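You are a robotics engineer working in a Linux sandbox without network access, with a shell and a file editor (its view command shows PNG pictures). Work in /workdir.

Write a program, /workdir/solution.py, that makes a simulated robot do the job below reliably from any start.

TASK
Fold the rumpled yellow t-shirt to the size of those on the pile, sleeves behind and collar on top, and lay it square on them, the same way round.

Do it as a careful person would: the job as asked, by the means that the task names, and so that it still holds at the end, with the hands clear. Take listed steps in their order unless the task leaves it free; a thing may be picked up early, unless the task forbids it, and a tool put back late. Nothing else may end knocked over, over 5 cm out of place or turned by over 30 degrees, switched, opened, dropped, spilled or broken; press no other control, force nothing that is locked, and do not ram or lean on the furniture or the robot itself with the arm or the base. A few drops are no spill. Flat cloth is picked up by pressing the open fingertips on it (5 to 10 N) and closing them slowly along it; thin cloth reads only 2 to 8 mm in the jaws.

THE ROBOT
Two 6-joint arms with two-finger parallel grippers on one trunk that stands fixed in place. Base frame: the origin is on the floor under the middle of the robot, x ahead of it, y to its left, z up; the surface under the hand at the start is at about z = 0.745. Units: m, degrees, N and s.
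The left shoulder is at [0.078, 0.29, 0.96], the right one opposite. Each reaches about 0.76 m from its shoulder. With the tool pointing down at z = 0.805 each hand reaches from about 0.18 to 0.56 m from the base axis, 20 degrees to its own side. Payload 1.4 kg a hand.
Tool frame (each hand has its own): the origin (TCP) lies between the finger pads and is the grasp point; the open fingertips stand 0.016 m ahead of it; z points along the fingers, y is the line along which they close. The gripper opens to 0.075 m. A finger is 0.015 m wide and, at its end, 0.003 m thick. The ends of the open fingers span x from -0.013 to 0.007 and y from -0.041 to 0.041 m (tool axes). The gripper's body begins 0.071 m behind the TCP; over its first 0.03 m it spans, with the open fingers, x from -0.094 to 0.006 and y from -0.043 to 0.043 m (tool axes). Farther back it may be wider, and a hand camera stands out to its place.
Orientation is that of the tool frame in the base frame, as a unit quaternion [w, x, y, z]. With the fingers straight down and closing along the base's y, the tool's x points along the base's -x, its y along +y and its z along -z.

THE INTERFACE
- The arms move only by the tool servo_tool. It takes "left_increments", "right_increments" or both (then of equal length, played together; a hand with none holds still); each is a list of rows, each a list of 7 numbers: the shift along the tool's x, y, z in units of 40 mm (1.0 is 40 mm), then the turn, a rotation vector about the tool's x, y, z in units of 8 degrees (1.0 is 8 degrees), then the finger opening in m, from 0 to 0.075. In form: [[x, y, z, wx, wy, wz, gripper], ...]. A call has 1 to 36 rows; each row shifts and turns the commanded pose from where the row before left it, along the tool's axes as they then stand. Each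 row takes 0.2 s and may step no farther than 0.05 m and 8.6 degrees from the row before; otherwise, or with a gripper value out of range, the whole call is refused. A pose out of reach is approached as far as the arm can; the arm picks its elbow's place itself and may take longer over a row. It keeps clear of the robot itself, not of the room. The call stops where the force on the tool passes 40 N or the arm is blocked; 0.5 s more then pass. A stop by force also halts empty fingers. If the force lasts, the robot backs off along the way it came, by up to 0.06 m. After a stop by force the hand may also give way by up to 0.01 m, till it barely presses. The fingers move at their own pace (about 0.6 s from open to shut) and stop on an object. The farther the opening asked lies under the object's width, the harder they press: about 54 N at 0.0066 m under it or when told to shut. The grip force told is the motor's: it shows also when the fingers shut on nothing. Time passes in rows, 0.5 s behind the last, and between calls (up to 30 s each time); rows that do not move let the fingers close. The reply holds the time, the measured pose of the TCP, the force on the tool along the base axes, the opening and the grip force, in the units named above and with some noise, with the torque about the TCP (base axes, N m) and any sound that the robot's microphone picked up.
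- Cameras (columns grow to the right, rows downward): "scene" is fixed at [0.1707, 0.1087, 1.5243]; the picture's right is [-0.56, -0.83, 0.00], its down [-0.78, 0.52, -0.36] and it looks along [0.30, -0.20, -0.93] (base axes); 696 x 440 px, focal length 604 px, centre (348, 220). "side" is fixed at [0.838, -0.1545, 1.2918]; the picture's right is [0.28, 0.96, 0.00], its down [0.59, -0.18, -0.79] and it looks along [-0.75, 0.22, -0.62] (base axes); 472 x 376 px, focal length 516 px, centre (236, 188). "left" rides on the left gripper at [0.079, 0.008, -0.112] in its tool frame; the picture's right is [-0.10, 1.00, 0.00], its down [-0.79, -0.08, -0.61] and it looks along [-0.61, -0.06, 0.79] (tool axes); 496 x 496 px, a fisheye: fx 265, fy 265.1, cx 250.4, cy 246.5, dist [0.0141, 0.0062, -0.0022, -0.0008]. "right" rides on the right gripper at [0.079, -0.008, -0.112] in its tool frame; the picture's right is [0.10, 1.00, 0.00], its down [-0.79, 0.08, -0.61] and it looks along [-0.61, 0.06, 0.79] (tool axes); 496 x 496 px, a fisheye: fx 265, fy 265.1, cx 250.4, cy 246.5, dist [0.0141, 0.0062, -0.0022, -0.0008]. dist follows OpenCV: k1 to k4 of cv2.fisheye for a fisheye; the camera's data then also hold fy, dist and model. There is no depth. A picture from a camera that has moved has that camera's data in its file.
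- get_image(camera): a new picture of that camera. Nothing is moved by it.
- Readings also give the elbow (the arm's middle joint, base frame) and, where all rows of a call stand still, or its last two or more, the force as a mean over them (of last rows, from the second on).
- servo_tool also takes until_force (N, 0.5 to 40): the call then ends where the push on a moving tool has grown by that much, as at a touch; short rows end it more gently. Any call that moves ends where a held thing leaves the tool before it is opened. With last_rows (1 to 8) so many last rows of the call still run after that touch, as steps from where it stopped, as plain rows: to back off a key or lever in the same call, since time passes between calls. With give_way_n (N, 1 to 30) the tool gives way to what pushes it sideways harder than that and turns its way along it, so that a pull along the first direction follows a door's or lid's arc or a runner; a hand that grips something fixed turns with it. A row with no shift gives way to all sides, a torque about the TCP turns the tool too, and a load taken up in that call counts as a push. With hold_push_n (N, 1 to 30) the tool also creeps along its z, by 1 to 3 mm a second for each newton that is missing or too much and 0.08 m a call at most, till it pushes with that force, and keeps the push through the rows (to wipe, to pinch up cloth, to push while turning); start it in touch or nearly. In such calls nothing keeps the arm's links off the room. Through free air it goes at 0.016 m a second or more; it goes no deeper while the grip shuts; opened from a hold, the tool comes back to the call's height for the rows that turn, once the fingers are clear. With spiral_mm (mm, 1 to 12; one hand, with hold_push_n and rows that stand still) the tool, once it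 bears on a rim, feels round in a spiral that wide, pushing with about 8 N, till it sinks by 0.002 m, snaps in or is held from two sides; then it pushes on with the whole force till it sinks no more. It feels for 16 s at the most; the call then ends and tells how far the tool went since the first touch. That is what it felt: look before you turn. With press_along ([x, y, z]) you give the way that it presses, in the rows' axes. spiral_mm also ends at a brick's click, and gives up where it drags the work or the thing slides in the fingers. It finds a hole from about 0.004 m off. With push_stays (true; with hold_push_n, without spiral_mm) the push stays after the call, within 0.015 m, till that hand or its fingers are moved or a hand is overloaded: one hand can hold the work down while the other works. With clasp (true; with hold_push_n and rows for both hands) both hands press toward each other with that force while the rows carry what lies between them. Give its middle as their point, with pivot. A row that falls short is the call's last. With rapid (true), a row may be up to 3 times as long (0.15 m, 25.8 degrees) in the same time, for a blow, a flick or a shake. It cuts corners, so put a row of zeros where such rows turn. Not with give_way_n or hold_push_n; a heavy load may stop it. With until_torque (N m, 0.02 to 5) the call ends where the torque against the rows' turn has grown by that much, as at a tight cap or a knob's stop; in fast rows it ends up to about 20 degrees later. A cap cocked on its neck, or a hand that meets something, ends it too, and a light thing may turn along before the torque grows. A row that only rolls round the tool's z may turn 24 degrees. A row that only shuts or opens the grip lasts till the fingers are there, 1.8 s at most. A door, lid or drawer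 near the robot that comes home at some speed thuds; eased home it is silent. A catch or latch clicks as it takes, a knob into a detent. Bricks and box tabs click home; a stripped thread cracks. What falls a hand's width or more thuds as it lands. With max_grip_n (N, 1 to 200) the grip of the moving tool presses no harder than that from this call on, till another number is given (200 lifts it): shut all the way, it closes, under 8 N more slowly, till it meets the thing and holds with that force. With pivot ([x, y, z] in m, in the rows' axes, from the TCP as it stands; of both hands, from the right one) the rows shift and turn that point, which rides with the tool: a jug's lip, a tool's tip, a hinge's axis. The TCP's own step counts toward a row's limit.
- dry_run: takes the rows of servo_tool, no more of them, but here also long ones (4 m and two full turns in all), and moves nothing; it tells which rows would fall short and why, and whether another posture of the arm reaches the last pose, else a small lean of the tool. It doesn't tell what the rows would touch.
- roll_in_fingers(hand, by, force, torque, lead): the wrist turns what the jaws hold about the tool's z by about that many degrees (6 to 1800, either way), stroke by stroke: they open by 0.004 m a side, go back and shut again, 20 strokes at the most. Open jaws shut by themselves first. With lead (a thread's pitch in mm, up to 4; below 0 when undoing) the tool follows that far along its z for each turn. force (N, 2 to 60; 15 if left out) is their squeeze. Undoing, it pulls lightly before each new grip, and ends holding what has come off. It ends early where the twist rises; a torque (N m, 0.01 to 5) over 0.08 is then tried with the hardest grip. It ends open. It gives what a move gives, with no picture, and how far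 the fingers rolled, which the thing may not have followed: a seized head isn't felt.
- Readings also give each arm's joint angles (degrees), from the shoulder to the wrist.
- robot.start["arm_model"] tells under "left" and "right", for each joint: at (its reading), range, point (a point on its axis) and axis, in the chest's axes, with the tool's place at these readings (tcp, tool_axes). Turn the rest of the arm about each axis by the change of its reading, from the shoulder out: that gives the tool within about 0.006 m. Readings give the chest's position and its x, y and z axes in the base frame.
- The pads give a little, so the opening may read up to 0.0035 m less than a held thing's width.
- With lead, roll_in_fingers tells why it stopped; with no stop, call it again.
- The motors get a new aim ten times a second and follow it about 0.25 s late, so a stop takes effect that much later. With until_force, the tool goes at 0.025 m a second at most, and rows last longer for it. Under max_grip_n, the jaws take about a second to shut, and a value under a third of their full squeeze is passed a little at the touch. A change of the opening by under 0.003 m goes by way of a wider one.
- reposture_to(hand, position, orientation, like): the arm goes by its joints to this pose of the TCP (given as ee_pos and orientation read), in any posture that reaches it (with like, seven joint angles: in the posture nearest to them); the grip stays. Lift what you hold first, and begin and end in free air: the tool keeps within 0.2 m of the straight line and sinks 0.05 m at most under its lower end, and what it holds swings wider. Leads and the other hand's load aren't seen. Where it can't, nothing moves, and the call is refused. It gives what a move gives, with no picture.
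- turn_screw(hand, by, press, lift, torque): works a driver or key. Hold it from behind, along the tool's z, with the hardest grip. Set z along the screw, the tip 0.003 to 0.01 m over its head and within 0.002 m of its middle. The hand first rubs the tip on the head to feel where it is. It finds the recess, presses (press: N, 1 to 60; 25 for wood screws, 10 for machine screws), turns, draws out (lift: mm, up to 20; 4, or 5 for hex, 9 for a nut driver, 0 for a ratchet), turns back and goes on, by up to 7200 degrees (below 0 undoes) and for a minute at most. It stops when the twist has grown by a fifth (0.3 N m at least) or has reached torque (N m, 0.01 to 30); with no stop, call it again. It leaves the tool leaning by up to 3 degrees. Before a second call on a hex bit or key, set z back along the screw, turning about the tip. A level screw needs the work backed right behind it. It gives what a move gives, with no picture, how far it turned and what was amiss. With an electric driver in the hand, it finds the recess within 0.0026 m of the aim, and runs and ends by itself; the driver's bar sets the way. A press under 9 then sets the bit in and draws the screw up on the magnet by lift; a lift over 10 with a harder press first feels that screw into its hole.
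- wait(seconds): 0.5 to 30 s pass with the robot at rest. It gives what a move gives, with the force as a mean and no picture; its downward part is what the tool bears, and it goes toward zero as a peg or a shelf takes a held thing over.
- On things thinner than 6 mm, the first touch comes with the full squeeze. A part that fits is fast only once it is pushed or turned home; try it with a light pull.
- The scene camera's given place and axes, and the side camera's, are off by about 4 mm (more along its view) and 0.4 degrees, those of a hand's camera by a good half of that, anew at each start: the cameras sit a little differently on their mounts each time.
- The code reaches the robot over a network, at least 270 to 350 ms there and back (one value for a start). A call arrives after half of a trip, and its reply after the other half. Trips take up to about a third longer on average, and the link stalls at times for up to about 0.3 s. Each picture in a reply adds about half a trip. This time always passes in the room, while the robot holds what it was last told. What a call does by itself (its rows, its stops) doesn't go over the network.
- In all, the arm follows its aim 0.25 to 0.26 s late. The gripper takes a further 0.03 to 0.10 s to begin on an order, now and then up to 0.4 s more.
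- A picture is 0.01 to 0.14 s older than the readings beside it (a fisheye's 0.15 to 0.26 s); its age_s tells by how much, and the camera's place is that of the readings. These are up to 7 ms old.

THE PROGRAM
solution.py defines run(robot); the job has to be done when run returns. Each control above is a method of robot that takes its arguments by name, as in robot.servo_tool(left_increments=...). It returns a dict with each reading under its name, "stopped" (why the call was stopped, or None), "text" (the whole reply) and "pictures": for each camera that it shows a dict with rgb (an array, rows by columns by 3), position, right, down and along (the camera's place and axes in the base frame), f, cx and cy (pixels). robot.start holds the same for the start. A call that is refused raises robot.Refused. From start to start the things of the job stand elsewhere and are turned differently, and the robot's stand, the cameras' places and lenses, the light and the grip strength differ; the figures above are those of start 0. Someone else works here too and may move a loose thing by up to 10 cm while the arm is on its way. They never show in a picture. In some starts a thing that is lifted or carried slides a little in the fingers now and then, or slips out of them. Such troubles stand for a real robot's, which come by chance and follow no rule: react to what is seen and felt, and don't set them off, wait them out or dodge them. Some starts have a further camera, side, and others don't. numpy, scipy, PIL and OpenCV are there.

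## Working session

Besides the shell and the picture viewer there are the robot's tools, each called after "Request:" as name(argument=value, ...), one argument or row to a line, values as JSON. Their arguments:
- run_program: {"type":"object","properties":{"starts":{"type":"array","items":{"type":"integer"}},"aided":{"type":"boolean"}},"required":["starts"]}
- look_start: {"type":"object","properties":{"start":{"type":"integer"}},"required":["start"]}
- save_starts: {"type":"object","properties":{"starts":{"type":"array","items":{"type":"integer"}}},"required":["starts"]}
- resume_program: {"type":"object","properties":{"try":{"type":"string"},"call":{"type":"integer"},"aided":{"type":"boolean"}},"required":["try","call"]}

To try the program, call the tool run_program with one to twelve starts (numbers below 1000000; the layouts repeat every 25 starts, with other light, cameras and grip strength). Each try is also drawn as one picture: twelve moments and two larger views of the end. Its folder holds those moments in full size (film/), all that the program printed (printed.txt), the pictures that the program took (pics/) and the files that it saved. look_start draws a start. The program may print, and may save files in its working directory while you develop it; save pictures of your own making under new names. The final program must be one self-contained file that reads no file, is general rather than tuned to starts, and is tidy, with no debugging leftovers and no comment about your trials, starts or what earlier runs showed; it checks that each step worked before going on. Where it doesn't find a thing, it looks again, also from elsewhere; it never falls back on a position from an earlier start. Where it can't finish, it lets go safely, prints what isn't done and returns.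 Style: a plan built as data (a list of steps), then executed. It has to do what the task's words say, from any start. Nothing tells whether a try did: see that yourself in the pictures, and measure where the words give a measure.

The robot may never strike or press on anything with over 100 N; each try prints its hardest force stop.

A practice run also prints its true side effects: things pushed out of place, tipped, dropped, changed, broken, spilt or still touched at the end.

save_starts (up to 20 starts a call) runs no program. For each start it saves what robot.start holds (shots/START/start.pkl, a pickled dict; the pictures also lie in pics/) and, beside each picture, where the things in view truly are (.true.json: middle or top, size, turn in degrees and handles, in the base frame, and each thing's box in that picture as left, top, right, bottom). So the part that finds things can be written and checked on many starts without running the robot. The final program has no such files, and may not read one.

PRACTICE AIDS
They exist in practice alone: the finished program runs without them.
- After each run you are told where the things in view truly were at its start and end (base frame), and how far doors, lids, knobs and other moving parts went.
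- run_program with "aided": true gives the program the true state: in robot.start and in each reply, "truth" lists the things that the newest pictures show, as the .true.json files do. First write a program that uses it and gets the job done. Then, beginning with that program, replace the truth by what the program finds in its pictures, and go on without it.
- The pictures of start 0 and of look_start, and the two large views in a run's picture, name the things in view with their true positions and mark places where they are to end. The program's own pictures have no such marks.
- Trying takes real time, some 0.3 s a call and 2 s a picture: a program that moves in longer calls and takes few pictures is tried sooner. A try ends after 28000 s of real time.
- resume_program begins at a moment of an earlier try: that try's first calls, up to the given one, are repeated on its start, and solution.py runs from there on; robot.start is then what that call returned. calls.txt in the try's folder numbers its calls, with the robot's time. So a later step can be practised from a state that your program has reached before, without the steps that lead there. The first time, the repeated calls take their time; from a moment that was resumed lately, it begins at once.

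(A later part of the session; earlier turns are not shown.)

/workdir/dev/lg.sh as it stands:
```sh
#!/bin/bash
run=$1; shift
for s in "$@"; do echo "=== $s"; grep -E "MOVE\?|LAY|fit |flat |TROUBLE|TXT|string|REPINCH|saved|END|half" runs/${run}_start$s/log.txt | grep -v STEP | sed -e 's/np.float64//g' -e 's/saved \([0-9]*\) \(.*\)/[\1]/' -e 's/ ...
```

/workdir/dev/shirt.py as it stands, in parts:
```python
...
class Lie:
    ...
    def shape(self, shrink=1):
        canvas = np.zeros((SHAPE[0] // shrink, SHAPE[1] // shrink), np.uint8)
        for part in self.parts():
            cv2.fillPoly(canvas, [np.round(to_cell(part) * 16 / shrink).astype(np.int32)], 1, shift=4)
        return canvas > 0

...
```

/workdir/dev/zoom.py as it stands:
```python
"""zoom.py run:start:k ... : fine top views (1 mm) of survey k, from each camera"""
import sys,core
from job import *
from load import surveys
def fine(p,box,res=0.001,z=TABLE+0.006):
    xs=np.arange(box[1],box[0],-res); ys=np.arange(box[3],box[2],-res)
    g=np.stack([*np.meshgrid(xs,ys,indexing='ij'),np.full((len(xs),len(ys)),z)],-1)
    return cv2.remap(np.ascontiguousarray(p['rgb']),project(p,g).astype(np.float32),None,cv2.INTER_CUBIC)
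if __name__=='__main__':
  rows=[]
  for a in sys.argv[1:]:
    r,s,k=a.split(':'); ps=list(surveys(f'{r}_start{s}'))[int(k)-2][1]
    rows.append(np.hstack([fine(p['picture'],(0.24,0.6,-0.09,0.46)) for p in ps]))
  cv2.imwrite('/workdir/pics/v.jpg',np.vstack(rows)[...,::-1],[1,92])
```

```bash
cd /workdir; sed -n '/STEP fold the sleeves/,$p' runs/026_start84/log.txt | cut -c1-260 | grep -v 'pic \|grain\|saved'; cat runs/026_start84/printed.txt | tail -30
```

```text
STEP fold the sleeves in 168.2
#79 [809s cpu24.1 t=173.4] n=2 | l [0.369, 0.368, 1.104] e[-1, -2, 4] F[-1, 0, -1] w46.0
   axes left [0.405 0.286] wanted [-16.] got -14 0
#80 dry 14 ok
#81 [827s cpu24.2 t=178.1] n=14 | l [0.402, 0.283, 0.76] e[7, 1, 10] F[1, 1, 6] w4.2
   axes left [0.362 0.127] wanted [-16.] got -18 0
#82 [858s cpu24.4 t=183.3] n=21 | l [0.371, 0.371, 1.094] e[1, 1, -6] F[2, -1, 0] w0.0
#83 [859s cpu24.4 t=185.0] n=2 | r [0.368, -0.162, 1.103] e[-2, -2, 3] F[-1, -1, 0] w46.0
   axes right [ 0.301 -0.075] wanted [-16.] got -17 0
#84 dry 15 ok
#85 [877s cpu24.5 t=189.7] n=15 | r [0.302, -0.074, 0.765] e[6, 2, 14] F[-1, -3, 9] w3.2
   axes right [0.372 0.162] wanted [-16.] got -12 42
#86 [911s cpu24.8 t=196.2] n=27 | r [0.369, -0.161, 1.099] e[-1, -1, -1] F[-1, 0, 0] w0.0
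#87 [913s cpu24.8 t=197.7] n=3 | l [0.371, 0.37, 1.095] e[1, 0, -5] F[1, 0, 0] w0.0 | r [0.369, -0.161, 1.099] e[-1, -1, -1] F[0, 0, -1] w0.0
   truth [[0.659, 0.198, 0.755], [0.617, -0.068, 0.773], [0.365, 0.142, 0.772], [0.323, 0.156, 0.769]] neck [0.239, 0.158, 0.747] open 0.61 top 0.786
STATE 90
   refit 0.942 Frame(top=array([0.23161213, 0.1500454 ]), head=np.float64(166.47731230403934))
STEP fold the hem's corners in 197.7
   corner [-0.15   0.404] [-0.15   0.379]
#91 [924s cpu26.3 t=202.2] n=2 | l [0.371, 0.37, 1.096] e[1, 0, -4] F[2, 2, 2] w46.0
   axes left [0.632 0.194] wanted [-14.] got -15 27
#92 dry 14 ok
#93 [940s cpu26.5 t=206.9] n=14 | l [0.63, 0.194, 0.763] e[18, 0, 19] F[2, 1, 4] w2.5
   axes left [0.632 0.08 ] wanted [-14.] got -13 34
#94 [961s cpu26.6 t=211.9] n=20 | l [0.369, 0.375, 1.091] e[-1, 5, -9] F[4, 1, 2] w0.0
   corner [0.133 0.425] [0.138 0.4  ]
#95 [964s cpu26.6 t=213.4] n=2 | r [0.369, -0.161, 1.099] e[-1, -1, -1] F[1, 1, -1] w46.0
   axes right [ 0.591 -0.064] wanted [-14.] got -12 31
#96 dry 14 ok
#97 [976s cpu26.9 t=217.6] n=14 | r [0.588, -0.063, 0.767] e[15, 0, 23] F[-6, -3, 4] w4.0
   axes right [0.62 0.03] wanted [-14.] got 2 46
#98 [1000s cpu27.1 t=222.4] n=19 | r [0.372, -0.161, 1.099] e[2, -1, -1] F[-3, 0, -4] w0.0
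#99 [1001s cpu27.1 t=223.9] n=3 | l [0.368, 0.375, 1.091] e[-2, 5, -9] F[2, 0, 1] w0.0 | r [0.372, -0.162, 1.099] e[2, -2, -1] F[-2, -1, -3] w0.0
   truth [[0.67, 0.105, 0.757], [0.636, 0.021, 0.759], [0.376, 0.136, 0.772], [0.333, 0.153, 0.769]] neck [0.247, 0.156, 0.747] open 0.57 top 0.783
STATE 102
   refit 0.905 Frame(top=array([0.2375894, 0.1479974]), head=np.float64(168.02898836129225))
STEP fold the hem up to the collar 223.9
#103 [1011s cpu28.6 t=228.4] n=2 | l [0.368, 0.375, 1.092] e[-2, 5, -8] F[0, -1, -1] w54.0 | r [0.372, -0.162, 1.099] e[2, -2, -1] F[-1, -1, -3] w54.0
   axes left [0.66  0.137] wanted [-57.] got -55 43
   axes right [ 0.622 -0.022] wanted [33.] got 34 37
#104 dry 14 ok
#105 [1031s cpu28.8 t=233.3] n=14 | l [0.656, 0.145, 0.763] e[19, -1, 21] F[6, 0, 2] w2.0 | r [0.621, -0.023, 0.768] e[21, 4, 25] F[3, 1, 2] w3.2
   truth [[0.672, 0.102, 0.764], [0.65, 0.006, 0.764], [0.387, 0.133, 0.773], [0.344, 0.15, 0.769]] neck [0.256, 0.151, 0.747] open 0.55 top 0.783
   half 0.08027976858348564
#108 [1087s cpu29.1 t=239.9] n=23 | l [0.259, 0.232, 0.851] e[-4, -1, -4] F[0, 0, -3] w34.8 | r [0.227, 0.057, 0.851] e[0, -3, -5] F[2, -1, -2] w34.5
#109 [1091s cpu29.1 t=241.9] n=6 | l [0.371, 0.366, 1.102] e[1, -4, 2] F[-2, -2, -3] w0.0 | r [0.366, -0.161, 1.103] e[-4, -1, 3] F[-2, -1, -4] w0.0
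   truth [[0.273, 0.2, 0.752], [0.262, 0.089, 0.751], [0.38, 0.134, 0.77], [0.342, 0.154, 0.761]] neck [0.256, 0.152, 0.747] open 0.29 top 0.789
STATE 112
   refit 0.814 Frame(top=array([0.23951721, 0.15834209]), head=np.float64(168.0929011423401))
STEP look at the pile again 241.9
#113 [1103s cpu31.1 t=248.4] n=11 | l [0.371, 0.367, 1.102] e[1, -3, 2] F[-2, -2, -4] w0.0 | r [0.378, -0.272, 1.1] e[-2, -2, 0] F[2, 0, 2] w0.0
#115 [1109s cpu32.0 t=252.8] n=11 | l [0.371, 0.367, 1.102] e[1, -3, 2] F[-2, -1, -3] w0.0 | r [0.378, -0.272, 1.1] e[-2, -2, 0] F[0, -1, 0] w0.0
   pile fits [(np.float64(0.664), 73), (np.float64(0.844), 180), (np.float64(0.663), -106), (np.float64(0.85), -1)]
pile 0.8500960469245911 Frame(top=array([ 0.4372997 , -0.26960452]), head=np.float64(-1.1931484698028498)) {'name': 'folded red t-shirt', 'centre': [0.327, -0.272, 0.776], 'size': [0.189, 0.229, 0.021], 'yaw': -92.0, 'tilt': 0, 'foot_top_z': [0.766, 0.787]}
STEP turn the shirt over onto the pile 252.8
#117 [1117s cpu33.4 t=256.2] n=2 | l [0.371, 0.367, 1.101] e[1, -3, 1] F[-1, -1, 0] w64.0 | r [0.378, -0.272, 1.1] e[-2, -2, 0] F[1, 0, 0] w64.0
   axes left [0.291 0.219] wanted [-102.] got -103 24
   axes right [0.256 0.083] wanted [78.] got 79 24
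#118 dry 14 ok
#119 [1142s cpu33.6 t=261.0] n=14 | l [0.298, 0.224, 0.762] e[7, -2, 9] F[-3, 1, 14] w3.9 | r [0.266, 0.088, 0.772] e[11, 21, 24] F[-3, -3, 8] w5.1
   truth [[0.284, 0.192, 0.763], [0.273, 0.107, 0.754], [0.37, 0.143, 0.77], [0.333, 0.161, 0.763]] neck [0.268, 0.152, 0.765] open 0.25 top 0.789
#122 [1182s cpu33.8 t=265.1] n=11 | l [0.407, 0.2, 1.069] e[-2, -2, -4] F[-4, 2, -3] w3.6 | r [0.381, 0.046, 1.078] e[1, 1, 5] F[-2, -2, -3] w4.9
   truth [[0.397, 0.165, 1.065], [0.388, 0.071, 1.062], [0.425, 0.114, 0.943], [0.426, 0.136, 0.978]] neck [0.38, 0.117, 1.062] open 0.09 top 1.087
#125 [1223s cpu34.0 t=270.5] n=17 | l [0.204, -0.185, 1.045] e[1, -2, -7] F[0, 4, -4] w3.6 | r [0.191, -0.336, 1.055] e[-4, 3, 0] F[1, -1, 2] w4.9
   truth [[0.195, -0.22, 1.046], [0.2, -0.319, 1.03], [0.222, -0.279, 0.918], [0.223, -0.255, 0.952]] neck [0.19, -0.272, 1.038] open 0.09 top 1.064
#129 [1283s cpu34.3 t=277.8] n=23 | l [0.44, -0.189, 0.892] e[-2, -2, -2] F[-7, 8, -2] w50.1 | r [0.435, -0.35, 0.893] e[-4, -2, -4] F[-1, 0, -2] w49.9
STEP check the result 277.8
#130 [1286s cpu34.4 t=281.0] n=11 | l [0.369, 0.37, 1.1] e[-1, 0, 0] F[1, 0, 1] w0.0 | r [0.382, -0.272, 1.103] e[2, -2, 3] F[4, -3, 3] w0.0
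#132 [1292s cpu35.1 t=285.3] n=11 | l [0.369, 0.37, 1.101] e[-1, 0, 1] F[0, -1, -1] w0.0 | r [0.378, -0.271, 1.101] e[-2, -1, 1] F[2, 1, 2] w0.0
   truth [[0.433, -0.235, 0.802], [0.415, -0.333, 0.804], [0.29, -0.277, 0.791], [0.307, -0.267, 0.791]] neck [0.407, -0.278, 0.792] open 0.3 top 0.828
#134 [1298s cpu36.0 t=289.1] n=7 | l [0.171, 0.47, 1.021] e[1, 0, 1] F[1, 1, 1] w0.0 | r [0.166, -0.468, 1.022] e[-4, 2, 2] F[-1, 1, 0] w0.0
   truth [[0.433, -0.235, 0.802], [0.415, -0.333, 0.804], [0.29, -0.277, 0.791], [0.307, -0.267, 0.791]] neck [0.407, -0.278, 0.792] open 0.3 top 0.828
END [-0.122  0.08 ] [-0.007  0.206] 0.7102551106605846
A pinch was cut short: stopped in row 15 (left hand): the force on the tool passed its limit at 40 N (the readings are from after the stop); the commanded pose is now the measured one
The shirt lies folded on the pile.
```

```bash
cd /workdir; python3 dev/fin.py 026 77 84 86 80; cat runs/026_start84/d022_end_right.jpg > /dev/null; python3 - <<'E'
import cv2,numpy as np
ims=[]
import glob
for s in (77,84,86):
    row=[]
    for pat in ('*hang_side','*above_scene','*end_right','*end_side'):
        f=glob.glob(f'/workdir/runs/026_start{s}/d{pat}.jpg')
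        im=cv2.imread(f[-1]) if f else np.zeros((400,500,3),np.uint8)
        row.append(cv2.resize(im,(int(im.shape[1]*400/im.shape[0]),400))[:, :640])
    r=np.hstack(row); ims.append(np.pad(r,((0,0),(0,2100-r.shape[1]),(0,0))))
cv2.imwrite('/workdir/pics/w.jpg',np.vstack(ims))
E
```

```text
(no output)
```

View /workdir/pics/v.jpg

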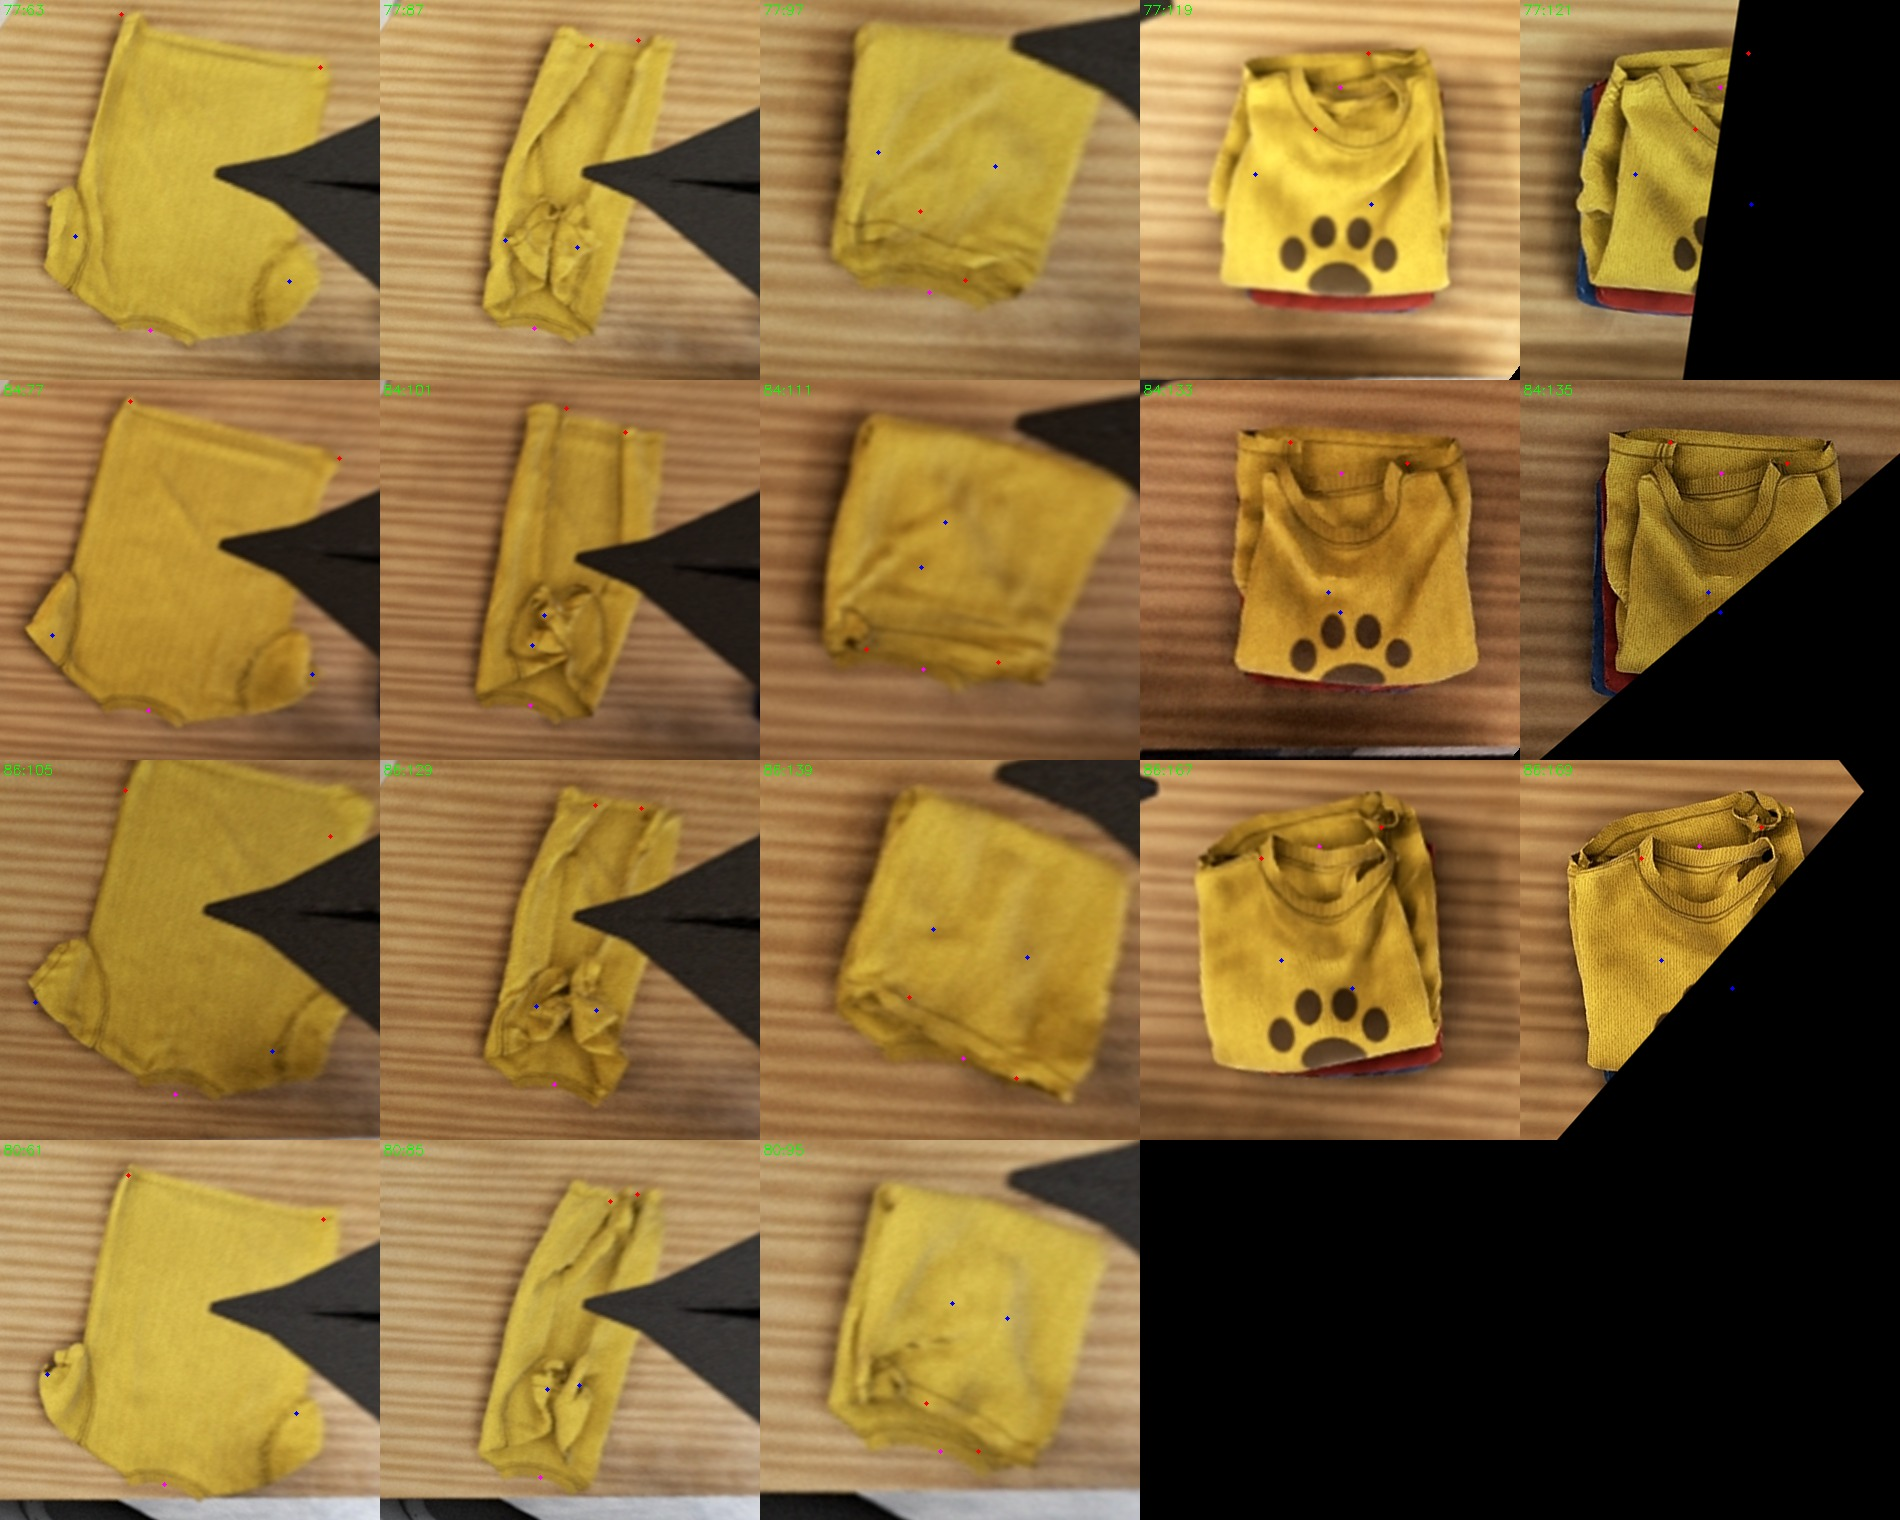

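View /workdir/pics/w.jpg

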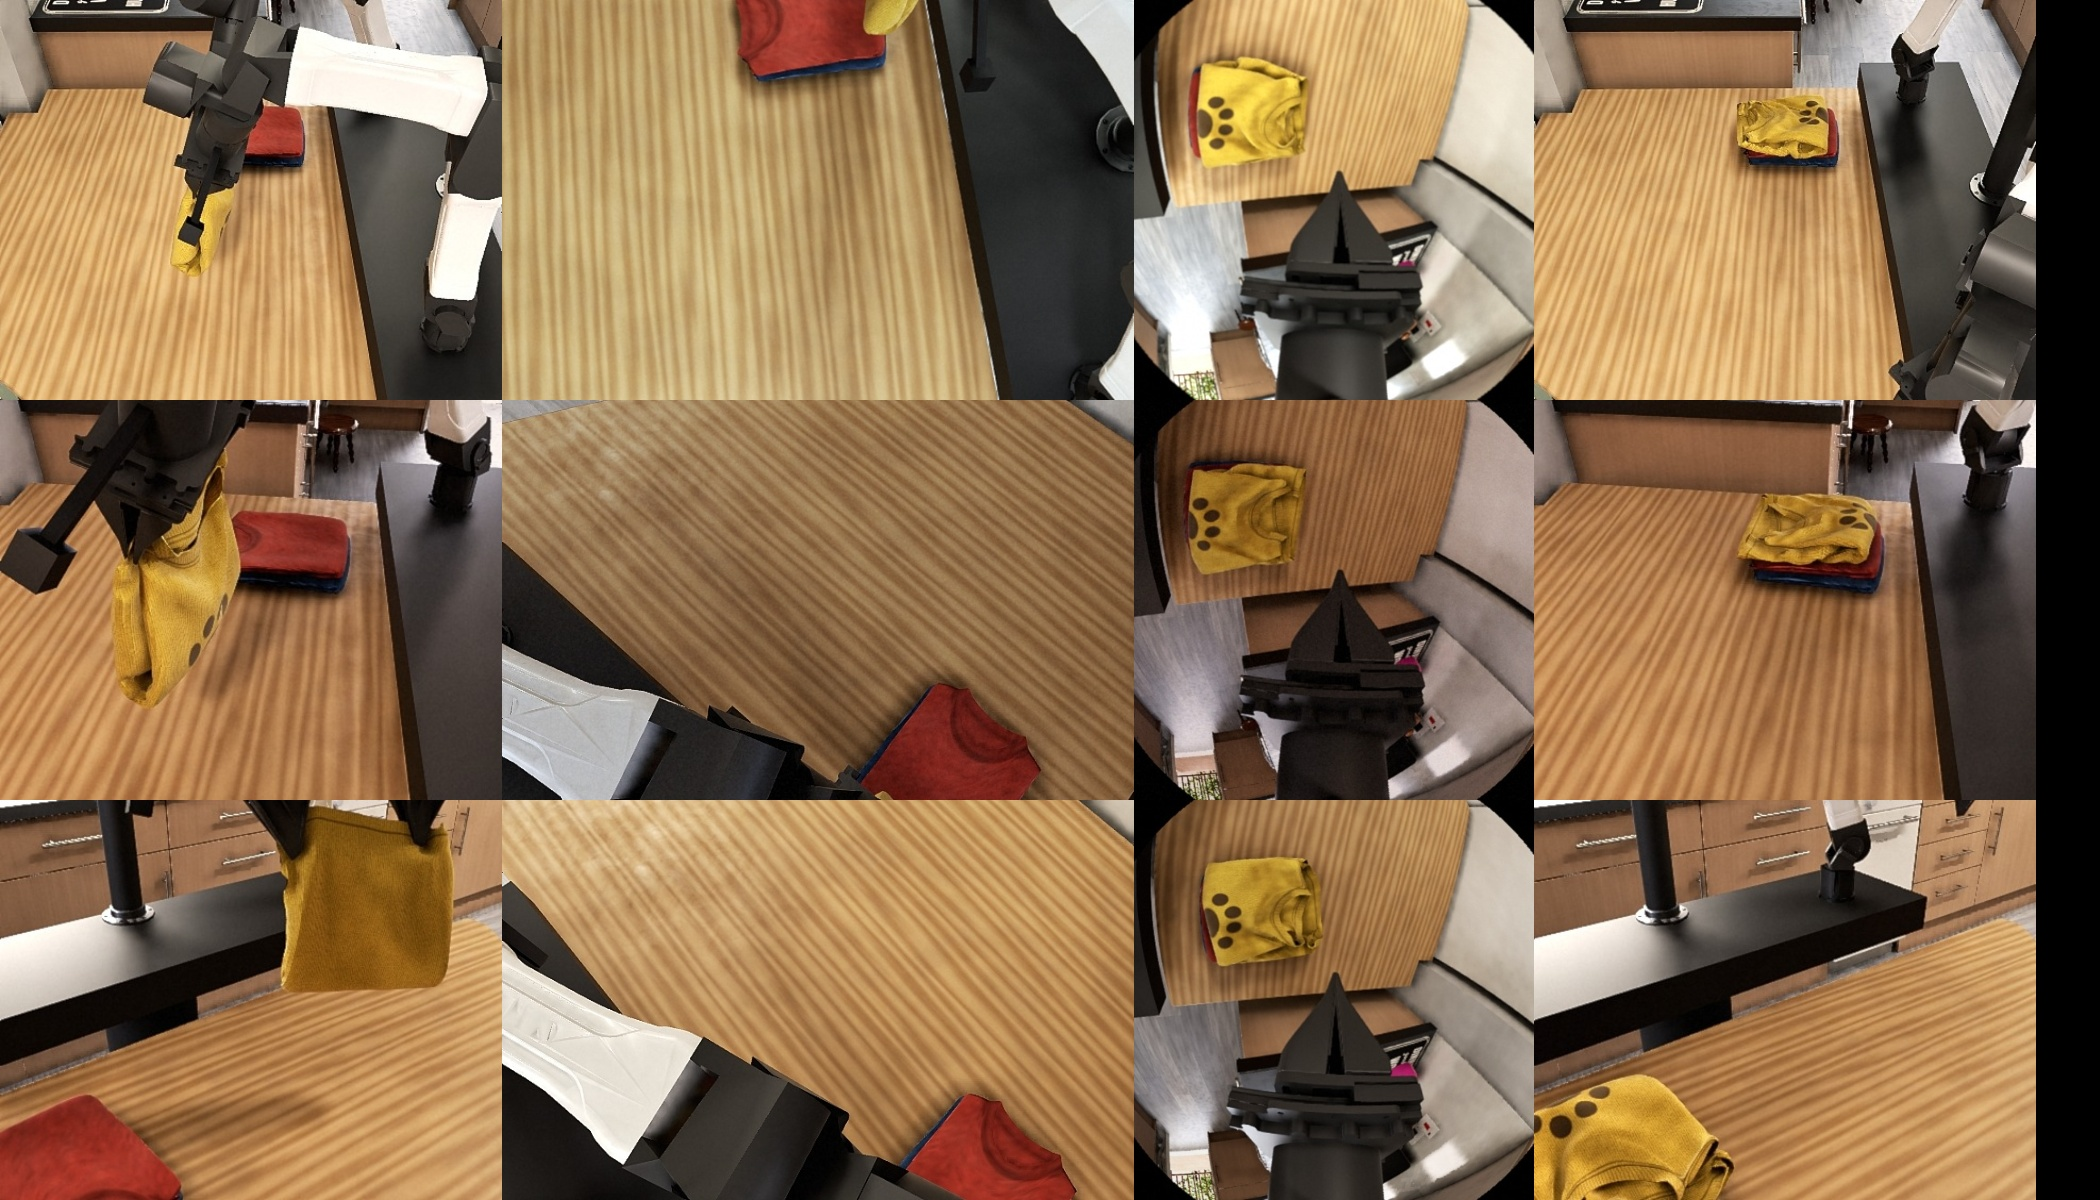

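```bash
cd /workdir; W=200 dev/lg.sh 026 82 75; grep -n -A14 "MOVE? away" runs/026_start82/log.txt | cut -c1-330 | head -70
```

```text
=== 82
[1]
[2] MOVE? string {left: [0.292, 0.068]}
[3] string 0.307 MOVE? string {left: [0.476, 0.174]}
[4] string 0.484 MOVE? ends {left: [0.322, 0.416], right: [0.446, -0.052]} LAY ends 0.455
[5] fit 0.94 0.094 -39 132 0.05 {(hem, 1): [0.243, 0.382], (cuff, 1): [0.524, 0.276], (cuff, -1): [0.293, -0.126]} 0 MOVE? cuffs {left: [0.524, 0.276], right: [0.293, -0.126]} TXT [stopped in row 16 (right hand): the held thing left the tool; the commanded pose is now the measured one] REPINCH [left, right] LAY cuffs 0.467
[6] flat 0.938 0.951 0.964 0.141 ([0.186, 0.146]), head=(-179.139)) 24 fit 0.97 0.141 -179 0 1.0 {(hem, 1): [0.606, -0.0], (hem, -1): [0.617, 0.307], (cuff, 1): [0.298, -0.11], (cuff, -1): [0.289, 0.389]} 24 MOVE? aside {left: [0.617, 0.307], right: [0.606, -0.0]} LAY aside 0.311
[7] MOVE? away {left: [0.297, -0.073], right: [0.574, -0.01]} MOVE? aside {left: [0.574, -0.01], right: [0.297, -0.073]} LAY aside 0.274
[8] MOVE? aside {left: [0.562, 0.005], right: [0.297, -0.091]} LAY aside 0.287
[9] MOVE? away {left: [0.285, -0.086], right: [0.57, -0.009]} MOVE? aside {left: [0.57, -0.009], right: [0.285, -0.086]} LAY aside 0.271
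[10] MOVE? away {left: [0.296, -0.079], right: [0.565, 0.002]} MOVE? aside {left: [0.565, 0.002], right: [0.296, -0.079]} LAY aside 0.276
[11] MOVE? away {left: [0.297, -0.074], right: [0.557, -0.003]} MOVE? aside {left: [0.557, -0.003], right: [0.297, -0.074]} LAY aside 0.265
[12] 
=== 75
[1]
[2] MOVE? string {left: [0.312, 0.244]}
[3] string 0.224 MOVE? string {left: [0.532, 0.354]}
[4] string 0.38 MOVE? string {left: [0.516, 0.124]}
[5] string 0.387 MOVE? string {left: [0.458, 0.088]}
[6] string 0.421 MOVE? ends {left: [0.304, 0.436], right: [0.452, 0.042]} LAY ends 0.398
[7] MOVE? apex {left: [0.314, 0.322], right: [0.486, 0.066]} LAY apex 0.322
[8] flat 0.933 0.968 0.919 0.14 ([ 0.492, -0.082]), head=(-73.984)) 0 fit 0.96 0.14 -74 0 1.0 {(hem, 1): [0.51, 0.358], (hem, -1): [0.238, 0.291], (cuff, 1): [0.7, 0.104], (cuff, -1): [0.224, -0.051]} 0 MOVE? away {left: [0.238, 0.292], right: [0.512, 0.357]} MOVE? aside {left: [0.512, 0.357], right: [0.238, 0.292]} TXT [right hand out of reach, approached as far as the arm can: row 2 (row 2: the arm would meet the other arm; short by 0.008 m and 0.0 degrees)] TROUBLE a pose was out of reach TXT [right hand out of reach, approached as far as the arm can: row 4 (row 4: the arm would meet the other arm; short by 0.033 m and 2.0 degrees)] TXT [right hand out of reach, approached as far as the arm can: row 4 (row 4: the arm would meet the other arm; short by 0.037 m and 3.0 degrees)]
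[9] flat 0.953 0.977 0.942 0.141 ([ 0.486, -0.064]), head=(-74.258)) 0 fit 0.98 0.141 -74 0 1.0 {(hem, 1): [0.52, 0.36], (hem, -1): [0.23, 0.31], (cuff, 1): [0.688, 0.115], (cuff, -1): [0.22, -0.026]} 0 MOVE? away {left: [0.231, 0.312], right: [0.525, 0.358]} MOVE? aside {left: [0.525, 0.358], right: [0.231, 0.312]} TXT [stopped in row 7 (left hand): the arm was blocked (arm near the other arm); the commanded pose is now the measured one] REPINCH [left, right] TXT [right hand out of reach, approached as far as the arm can: row 5 (row 5: the arm would meet the other arm; short by 0.005 m and 0.0 degrees)] TROUBLE a pose was out of reach
[10] flat 0.952 0.976 0.942 0.141 ([ 0.487, -0.064]), head=(-74.187)) 0 fit 0.98 0.141 -74 0 1.0 {(hem, 1): [0.52, 0.36], (hem, -1): [0.229, 0.309], (cuff, 1): [0.688, 0.114], (cuff, -1): [0.22, -0.024]} 0 MOVE? away {left: [0.231, 0.312], right: [0.525, 0.357]} MOVE? aside {left: [0.525, 0.357], right: [0.231, 0.312]} MOVE? cuffs {left: [0.688, 0.114], right: [0.22, -0.024]} MOVE? side {left: [0.52, 0.36], right: [0.688, 0.114]} MOVE? side {left: [0.229, 0.309], right: [0.22, -0.024]} MOVE? string {left: [0.52, 0.36]} MOVE? string {left: [0.229, 0.309]} MOVE? string {left: [0.688, 0.114]}
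[11] string 0.49 MOVE? ends {left: [0.322, 0.432], right: [0.56, 0.004]} TXT [stopped in row 15 (right hand): the force on the tool passed its limit at 40 N (the readings are from after the stop); the commanded pose is now the measured one] REPINCH [left, right] TXT [stopped in row 7 (right hand): the force on the tool passed its limit at 40 N (the readings are from after the stop); the commanded pose is now the measured one] REPINCH [left, right] LAY ends 0.453
[12] fit 0.96 0.109 41 46 0.09 {(hem, -1): [0.241, -0.136], (cuff, 1): [0.224, 0.377], (cuff, -1): [0.544, 0.005]} 0 MOVE? cuffs {left: [0.224, 0.377], right: [0.544, 0.005]} LAY cuffs 0.494
[13] 
169:MOVE? away {'left': [0.297, -0.073], 'right': [0.574, -0.01]}
170-#79 [802s cpu22.1 t=179.7] n=2 | l [0.371, 0.372, 1.095] e[1, 2, -5] F[2, 1, -2] w51.1 | r [0.368, -0.159, 1.101] e[-2, 1, 1] F[-1, 0, -2] w51.1
171-   axes left [ 0.306 -0.059] wanted [-33. 147.] got -32 12
172-   axes right [ 0.56  -0.001] wanted [-123.   57.] got 59 30
173-#80 dry 16 left hand would fall short: row 7, 8 (row 7: the arm would meet the other arm; short by 0.018 m and 2.0 degrees; another posture of the arm reaches the last pose) / right hand would fall short: row 7, 8, 9 (row 7: the arm would meet the other arm; short by 0.009 m and 1.0 degrees; another posture of the arm reache
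174-   axes left [ 0.306 -0.059] wanted [-33. 147.] got -48 12
175-   axes right [ 0.56  -0.001] wanted [-123.   57.] got 43 28
176-#81 dry 15 left hand would fall short: row 6, 7 (row 6: the arm would meet the other arm; short by 0.025 m and 2.0 degrees; another posture of the arm reaches the last pose) / right hand would fall short: row 6, 7 (row 6: the arm would meet the other arm; short by 0.01 m and 1.0 degrees; another posture of the arm reaches th
177-   axes left [ 0.306 -0.059] wanted [-33. 147.] got -16 12
178-   axes right [ 0.56  -0.001] wanted [-123.   57.] got 75 34
179-#82 dry 17 right hand would fall short: row 8, 9 (row 8: the arm would meet the other arm; short by 0.012 m and 1.0 degrees; another posture of the arm reaches the last pose)
180-   axes right [ 0.56  -0.001] wanted [-123.   57.] got 27 27
181-#83 dry 17 left hand would fall short: row 8 (row 8: the arm would meet the other arm; short by 0.023 m and 3.0 degrees; another posture of the arm reaches the last pose) / right hand would fall short: row 8 (row 8: the arm would meet the other arm; short by 0.013 m and 2.0 degrees; another posture of the arm reaches the las
182-   axes left [ 0.306 -0.059] wanted [-33. 147.] got -64 12
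183-   axes right [ 0.56  -0.001] wanted [-123.   57.] got 91 45
--
234:MOVE? away {'left': [0.285, -0.086], 'right': [0.57, -0.009]}
235-#107 [1036s cpu28.5 t=233.8] n=2 | l [0.374, 0.37, 1.1] e[4, 0, 0] F[1, 0, -1] w51.1 | r [0.369, -0.16, 1.1] e[-1, 0, 0] F[-3, -2, -4] w51.1
236-   axes left [ 0.294 -0.072] wanted [-33. 147.] got -34 12
237-   axes right [ 0.556 -0.   ] wanted [-123.   57.] got 55 28
238-#108 dry 16 left hand would fall short: row 7, 8 (row 7: the arm would meet the other arm; short by 0.037 m and 4.0 degrees; another posture of the arm reaches the last pose) / right hand would fall short: row 7, 8 (row 7: the arm would meet the other arm; short by 0.017 m and 2.0 degrees; another posture of the arm reaches 
239-   axes left [ 0.294 -0.072] wanted [-33. 147.] got -50 12
240-   axes right [ 0.556 -0.   ] wanted [-123.   57.] got 71 32
241-#109 dry 15 left hand would fall short: row 6, 7 (row 6: the arm would meet the other arm; short by 0.022 m and 2.0 degrees; another posture of the arm reaches the last pose) / right hand would fall short: row 6, 7 (row 6: the arm would meet the other arm; short by 0.01 m and 1.0 degrees; another posture of the arm reaches t
242-   axes left [ 0.294 -0.072] wanted [-33. 147.] got -18 12
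243-   axes right [ 0.556 -0.   ] wanted [-123.   57.] got 39 27
244-#110 dry 17 left hand would fall short: row 8, 9 (row 8: the arm would meet the other arm; short by 0.039 m and 5.0 degrees; no clear posture reaches the last pose from here; it does with the tool turned by [-14.0, 5.0, -4.0] degrees about the base axes) / right hand would fall short: row 8, 9 (row 8: the arm would meet the 
245-   axes left [ 0.294 -0.072] wanted [-33. 147.] got -66 12
246-   axes right [ 0.556 -0.   ] wanted [-123.   57.] got 23 27
247-#111 dry 15 left hand would fall short: row 6, 7 (row 6: the arm would meet the other arm; short by 0.042 m and 2.0 degrees; another posture of the arm reaches the last pose) / right hand would fall short: row 6, 7 (row 6: the arm would meet the other arm; short by 0.02 m and 4.0 degrees; another posture of the arm reaches t
248-   axes left [ 0.294 -0.072] wanted [-33. 147.] got -2 12
--
278:MOVE? away {'left': [0.296, -0.079], 'right': [0.565, 0.002]}
279-#125 [1154s cpu32.4 t=263.0] n=2 | l [0.369, 0.372, 1.096] e[-1, 2, -4] F[1, 0, -1] w51.1 | r [0.368, -0.157, 1.099] e[-2, 3, -1] F[-1, 1, 2] w51.1
280-   axes left [ 0.304 -0.066] wanted [-33. 147.] got -32 12
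281-   axes right [0.552 0.011] wanted [-123.   57.] got 56 29
282-#126 dry 16 left hand would fall short: row 7, 8 (row 7: the arm would meet the other arm; short by 0.033 m and 4.0 degrees; another posture of the arm reaches the last pose) / right hand would fall short: row 7, 8 (row 7: the arm would meet the other arm; short by 0.017 m and 2.0 degrees; another posture of the arm reaches 
283-   axes left [ 0.304 -0.066] wanted [-33. 147.] got -48 12
284-   axes right [0.552 0.011] wanted [-123.   57.] got 40 27
285-#127 dry 15 left hand would fall short: row 6, 7 (row 6: the arm would meet the other arm; short by 0.039 m and 3.0 degrees; another posture of the arm reaches the last pose) / right hand would fall short: row 6, 7 (row 6: the arm would meet the other arm; short by 0.02 m and 3.0 degrees; another posture of the arm reaches t
286-   axes left [ 0.304 -0.066] wanted [-33. 147.] got -16 12
287-   axes right [0.552 0.011] wanted [-123.   57.] got 72 32
288-#128 dry 17 left hand would fall short: row 8, 9 (row 8: the arm would meet the other arm; short by 0.022 m and 3.0 degrees; another posture of the arm reaches the last pose) / right hand would fall short: row 8, 9 (row 8: the arm would meet the other arm; short by 0.02 m and 2.0 degrees; another posture of the arm reaches t
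289-   axes left [ 0.304 -0.066] wanted [-33. 147.] got -64 12
290-   axes right [0.552 0.011] wanted [-123.   57.] got 24 27
291-#129 dry 15 left hand would fall short: row 6, 7 (row 6: the arm would meet the other arm; short by 0.043 m and 2.0 degrees; another posture of the arm reaches the last pose) / right hand would fall short: row 6, 7 (row 6: the arm would meet the other arm; short by 0.02 m and 4.0 degrees; another posture of the arm reaches t
292-   axes left [ 0.304 -0.066] wanted [-33. 147.] got 0 12
--
320:MOVE? away {'left': [0.297, -0.074], 'right': [0.557, -0.003]}
321-#142 [1269s cpu36.0 t=291.2] n=2 | l [0.372, 0.375, 1.093] e[2, 5, -7] F[2, 0, -1] w51.1 | r [0.369, -0.162, 1.1] e[-1, -2, 0] F[0, 0, -1] w51.1
322-   axes left [ 0.306 -0.06 ] wanted [-33. 147.] got -32 12
323-   axes right [0.543 0.006] wanted [-123.   57.] got 56 26
324-#143 dry 16 left hand would fall short: row 7, 8 (row 7: the arm would meet the other arm; short by 0.028 m and 3.0 degrees; another posture of the arm reaches the last pose) / right hand would fall short: row 7, 8 (row 7: the arm would meet the other arm; short by 0.017 m and 2.0 degrees; another posture of the arm reaches 
325-   axes left [ 0.306 -0.06 ] wanted [-33. 147.] got -48 12
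326-   axes right [0.543 0.006] wanted [-123.   57.] got 40 25
327-#144 dry 15 left hand would fall short: row 6 (row 6: the arm would meet the other arm; short by 0.023 m and 2.0 degrees; another posture of the arm reaches the last pose) / right hand would fall short: row 6 (row 6: the arm would meet the other arm; short by 0.011 m and 2.0 degrees; another posture of the arm reaches the la
328-   axes left [ 0.306 -0.06 ] wanted [-33. 147.] got -16 12
329-   axes right [0.543 0.006] wanted [-123.   57.] got 72 30
330-#145 dry 17 left hand would fall short: row 8, 9 (row 8: the arm would meet the other arm; short by 0.02 m and 3.0 degrees; another posture of the arm reaches the last pose) / right hand would fall short: row 8, 9 (row 8: the arm would meet the other arm; short by 0.011 m and 1.0 degrees; another posture of the arm reaches t
331-   axes left [ 0.306 -0.06 ] wanted [-33. 147.] got -64 12
332-   axes right [0.543 0.006] wanted [-123.   57.] got 24 25
333-#146 dry 15 left hand would fall short: row 6 (row 6: the arm would meet the other arm; short by 0.023 m and 1.0 degrees; another posture of the arm reaches the last pose) / right hand would fall short: row 6 (row 6: the arm would meet the other arm; short by 0.011 m and 2.0 degrees; another posture of the arm reaches the la
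334-   axes left [ 0.306 -0.06 ] wanted [-33. 147.] got 0 12
```

```bash
cd /workdir; SEL='*survey' SC=0.62 COLS=8 python3 dev/surv.py 026 75 77 80 82 84 86
```

```text
(no output)
```

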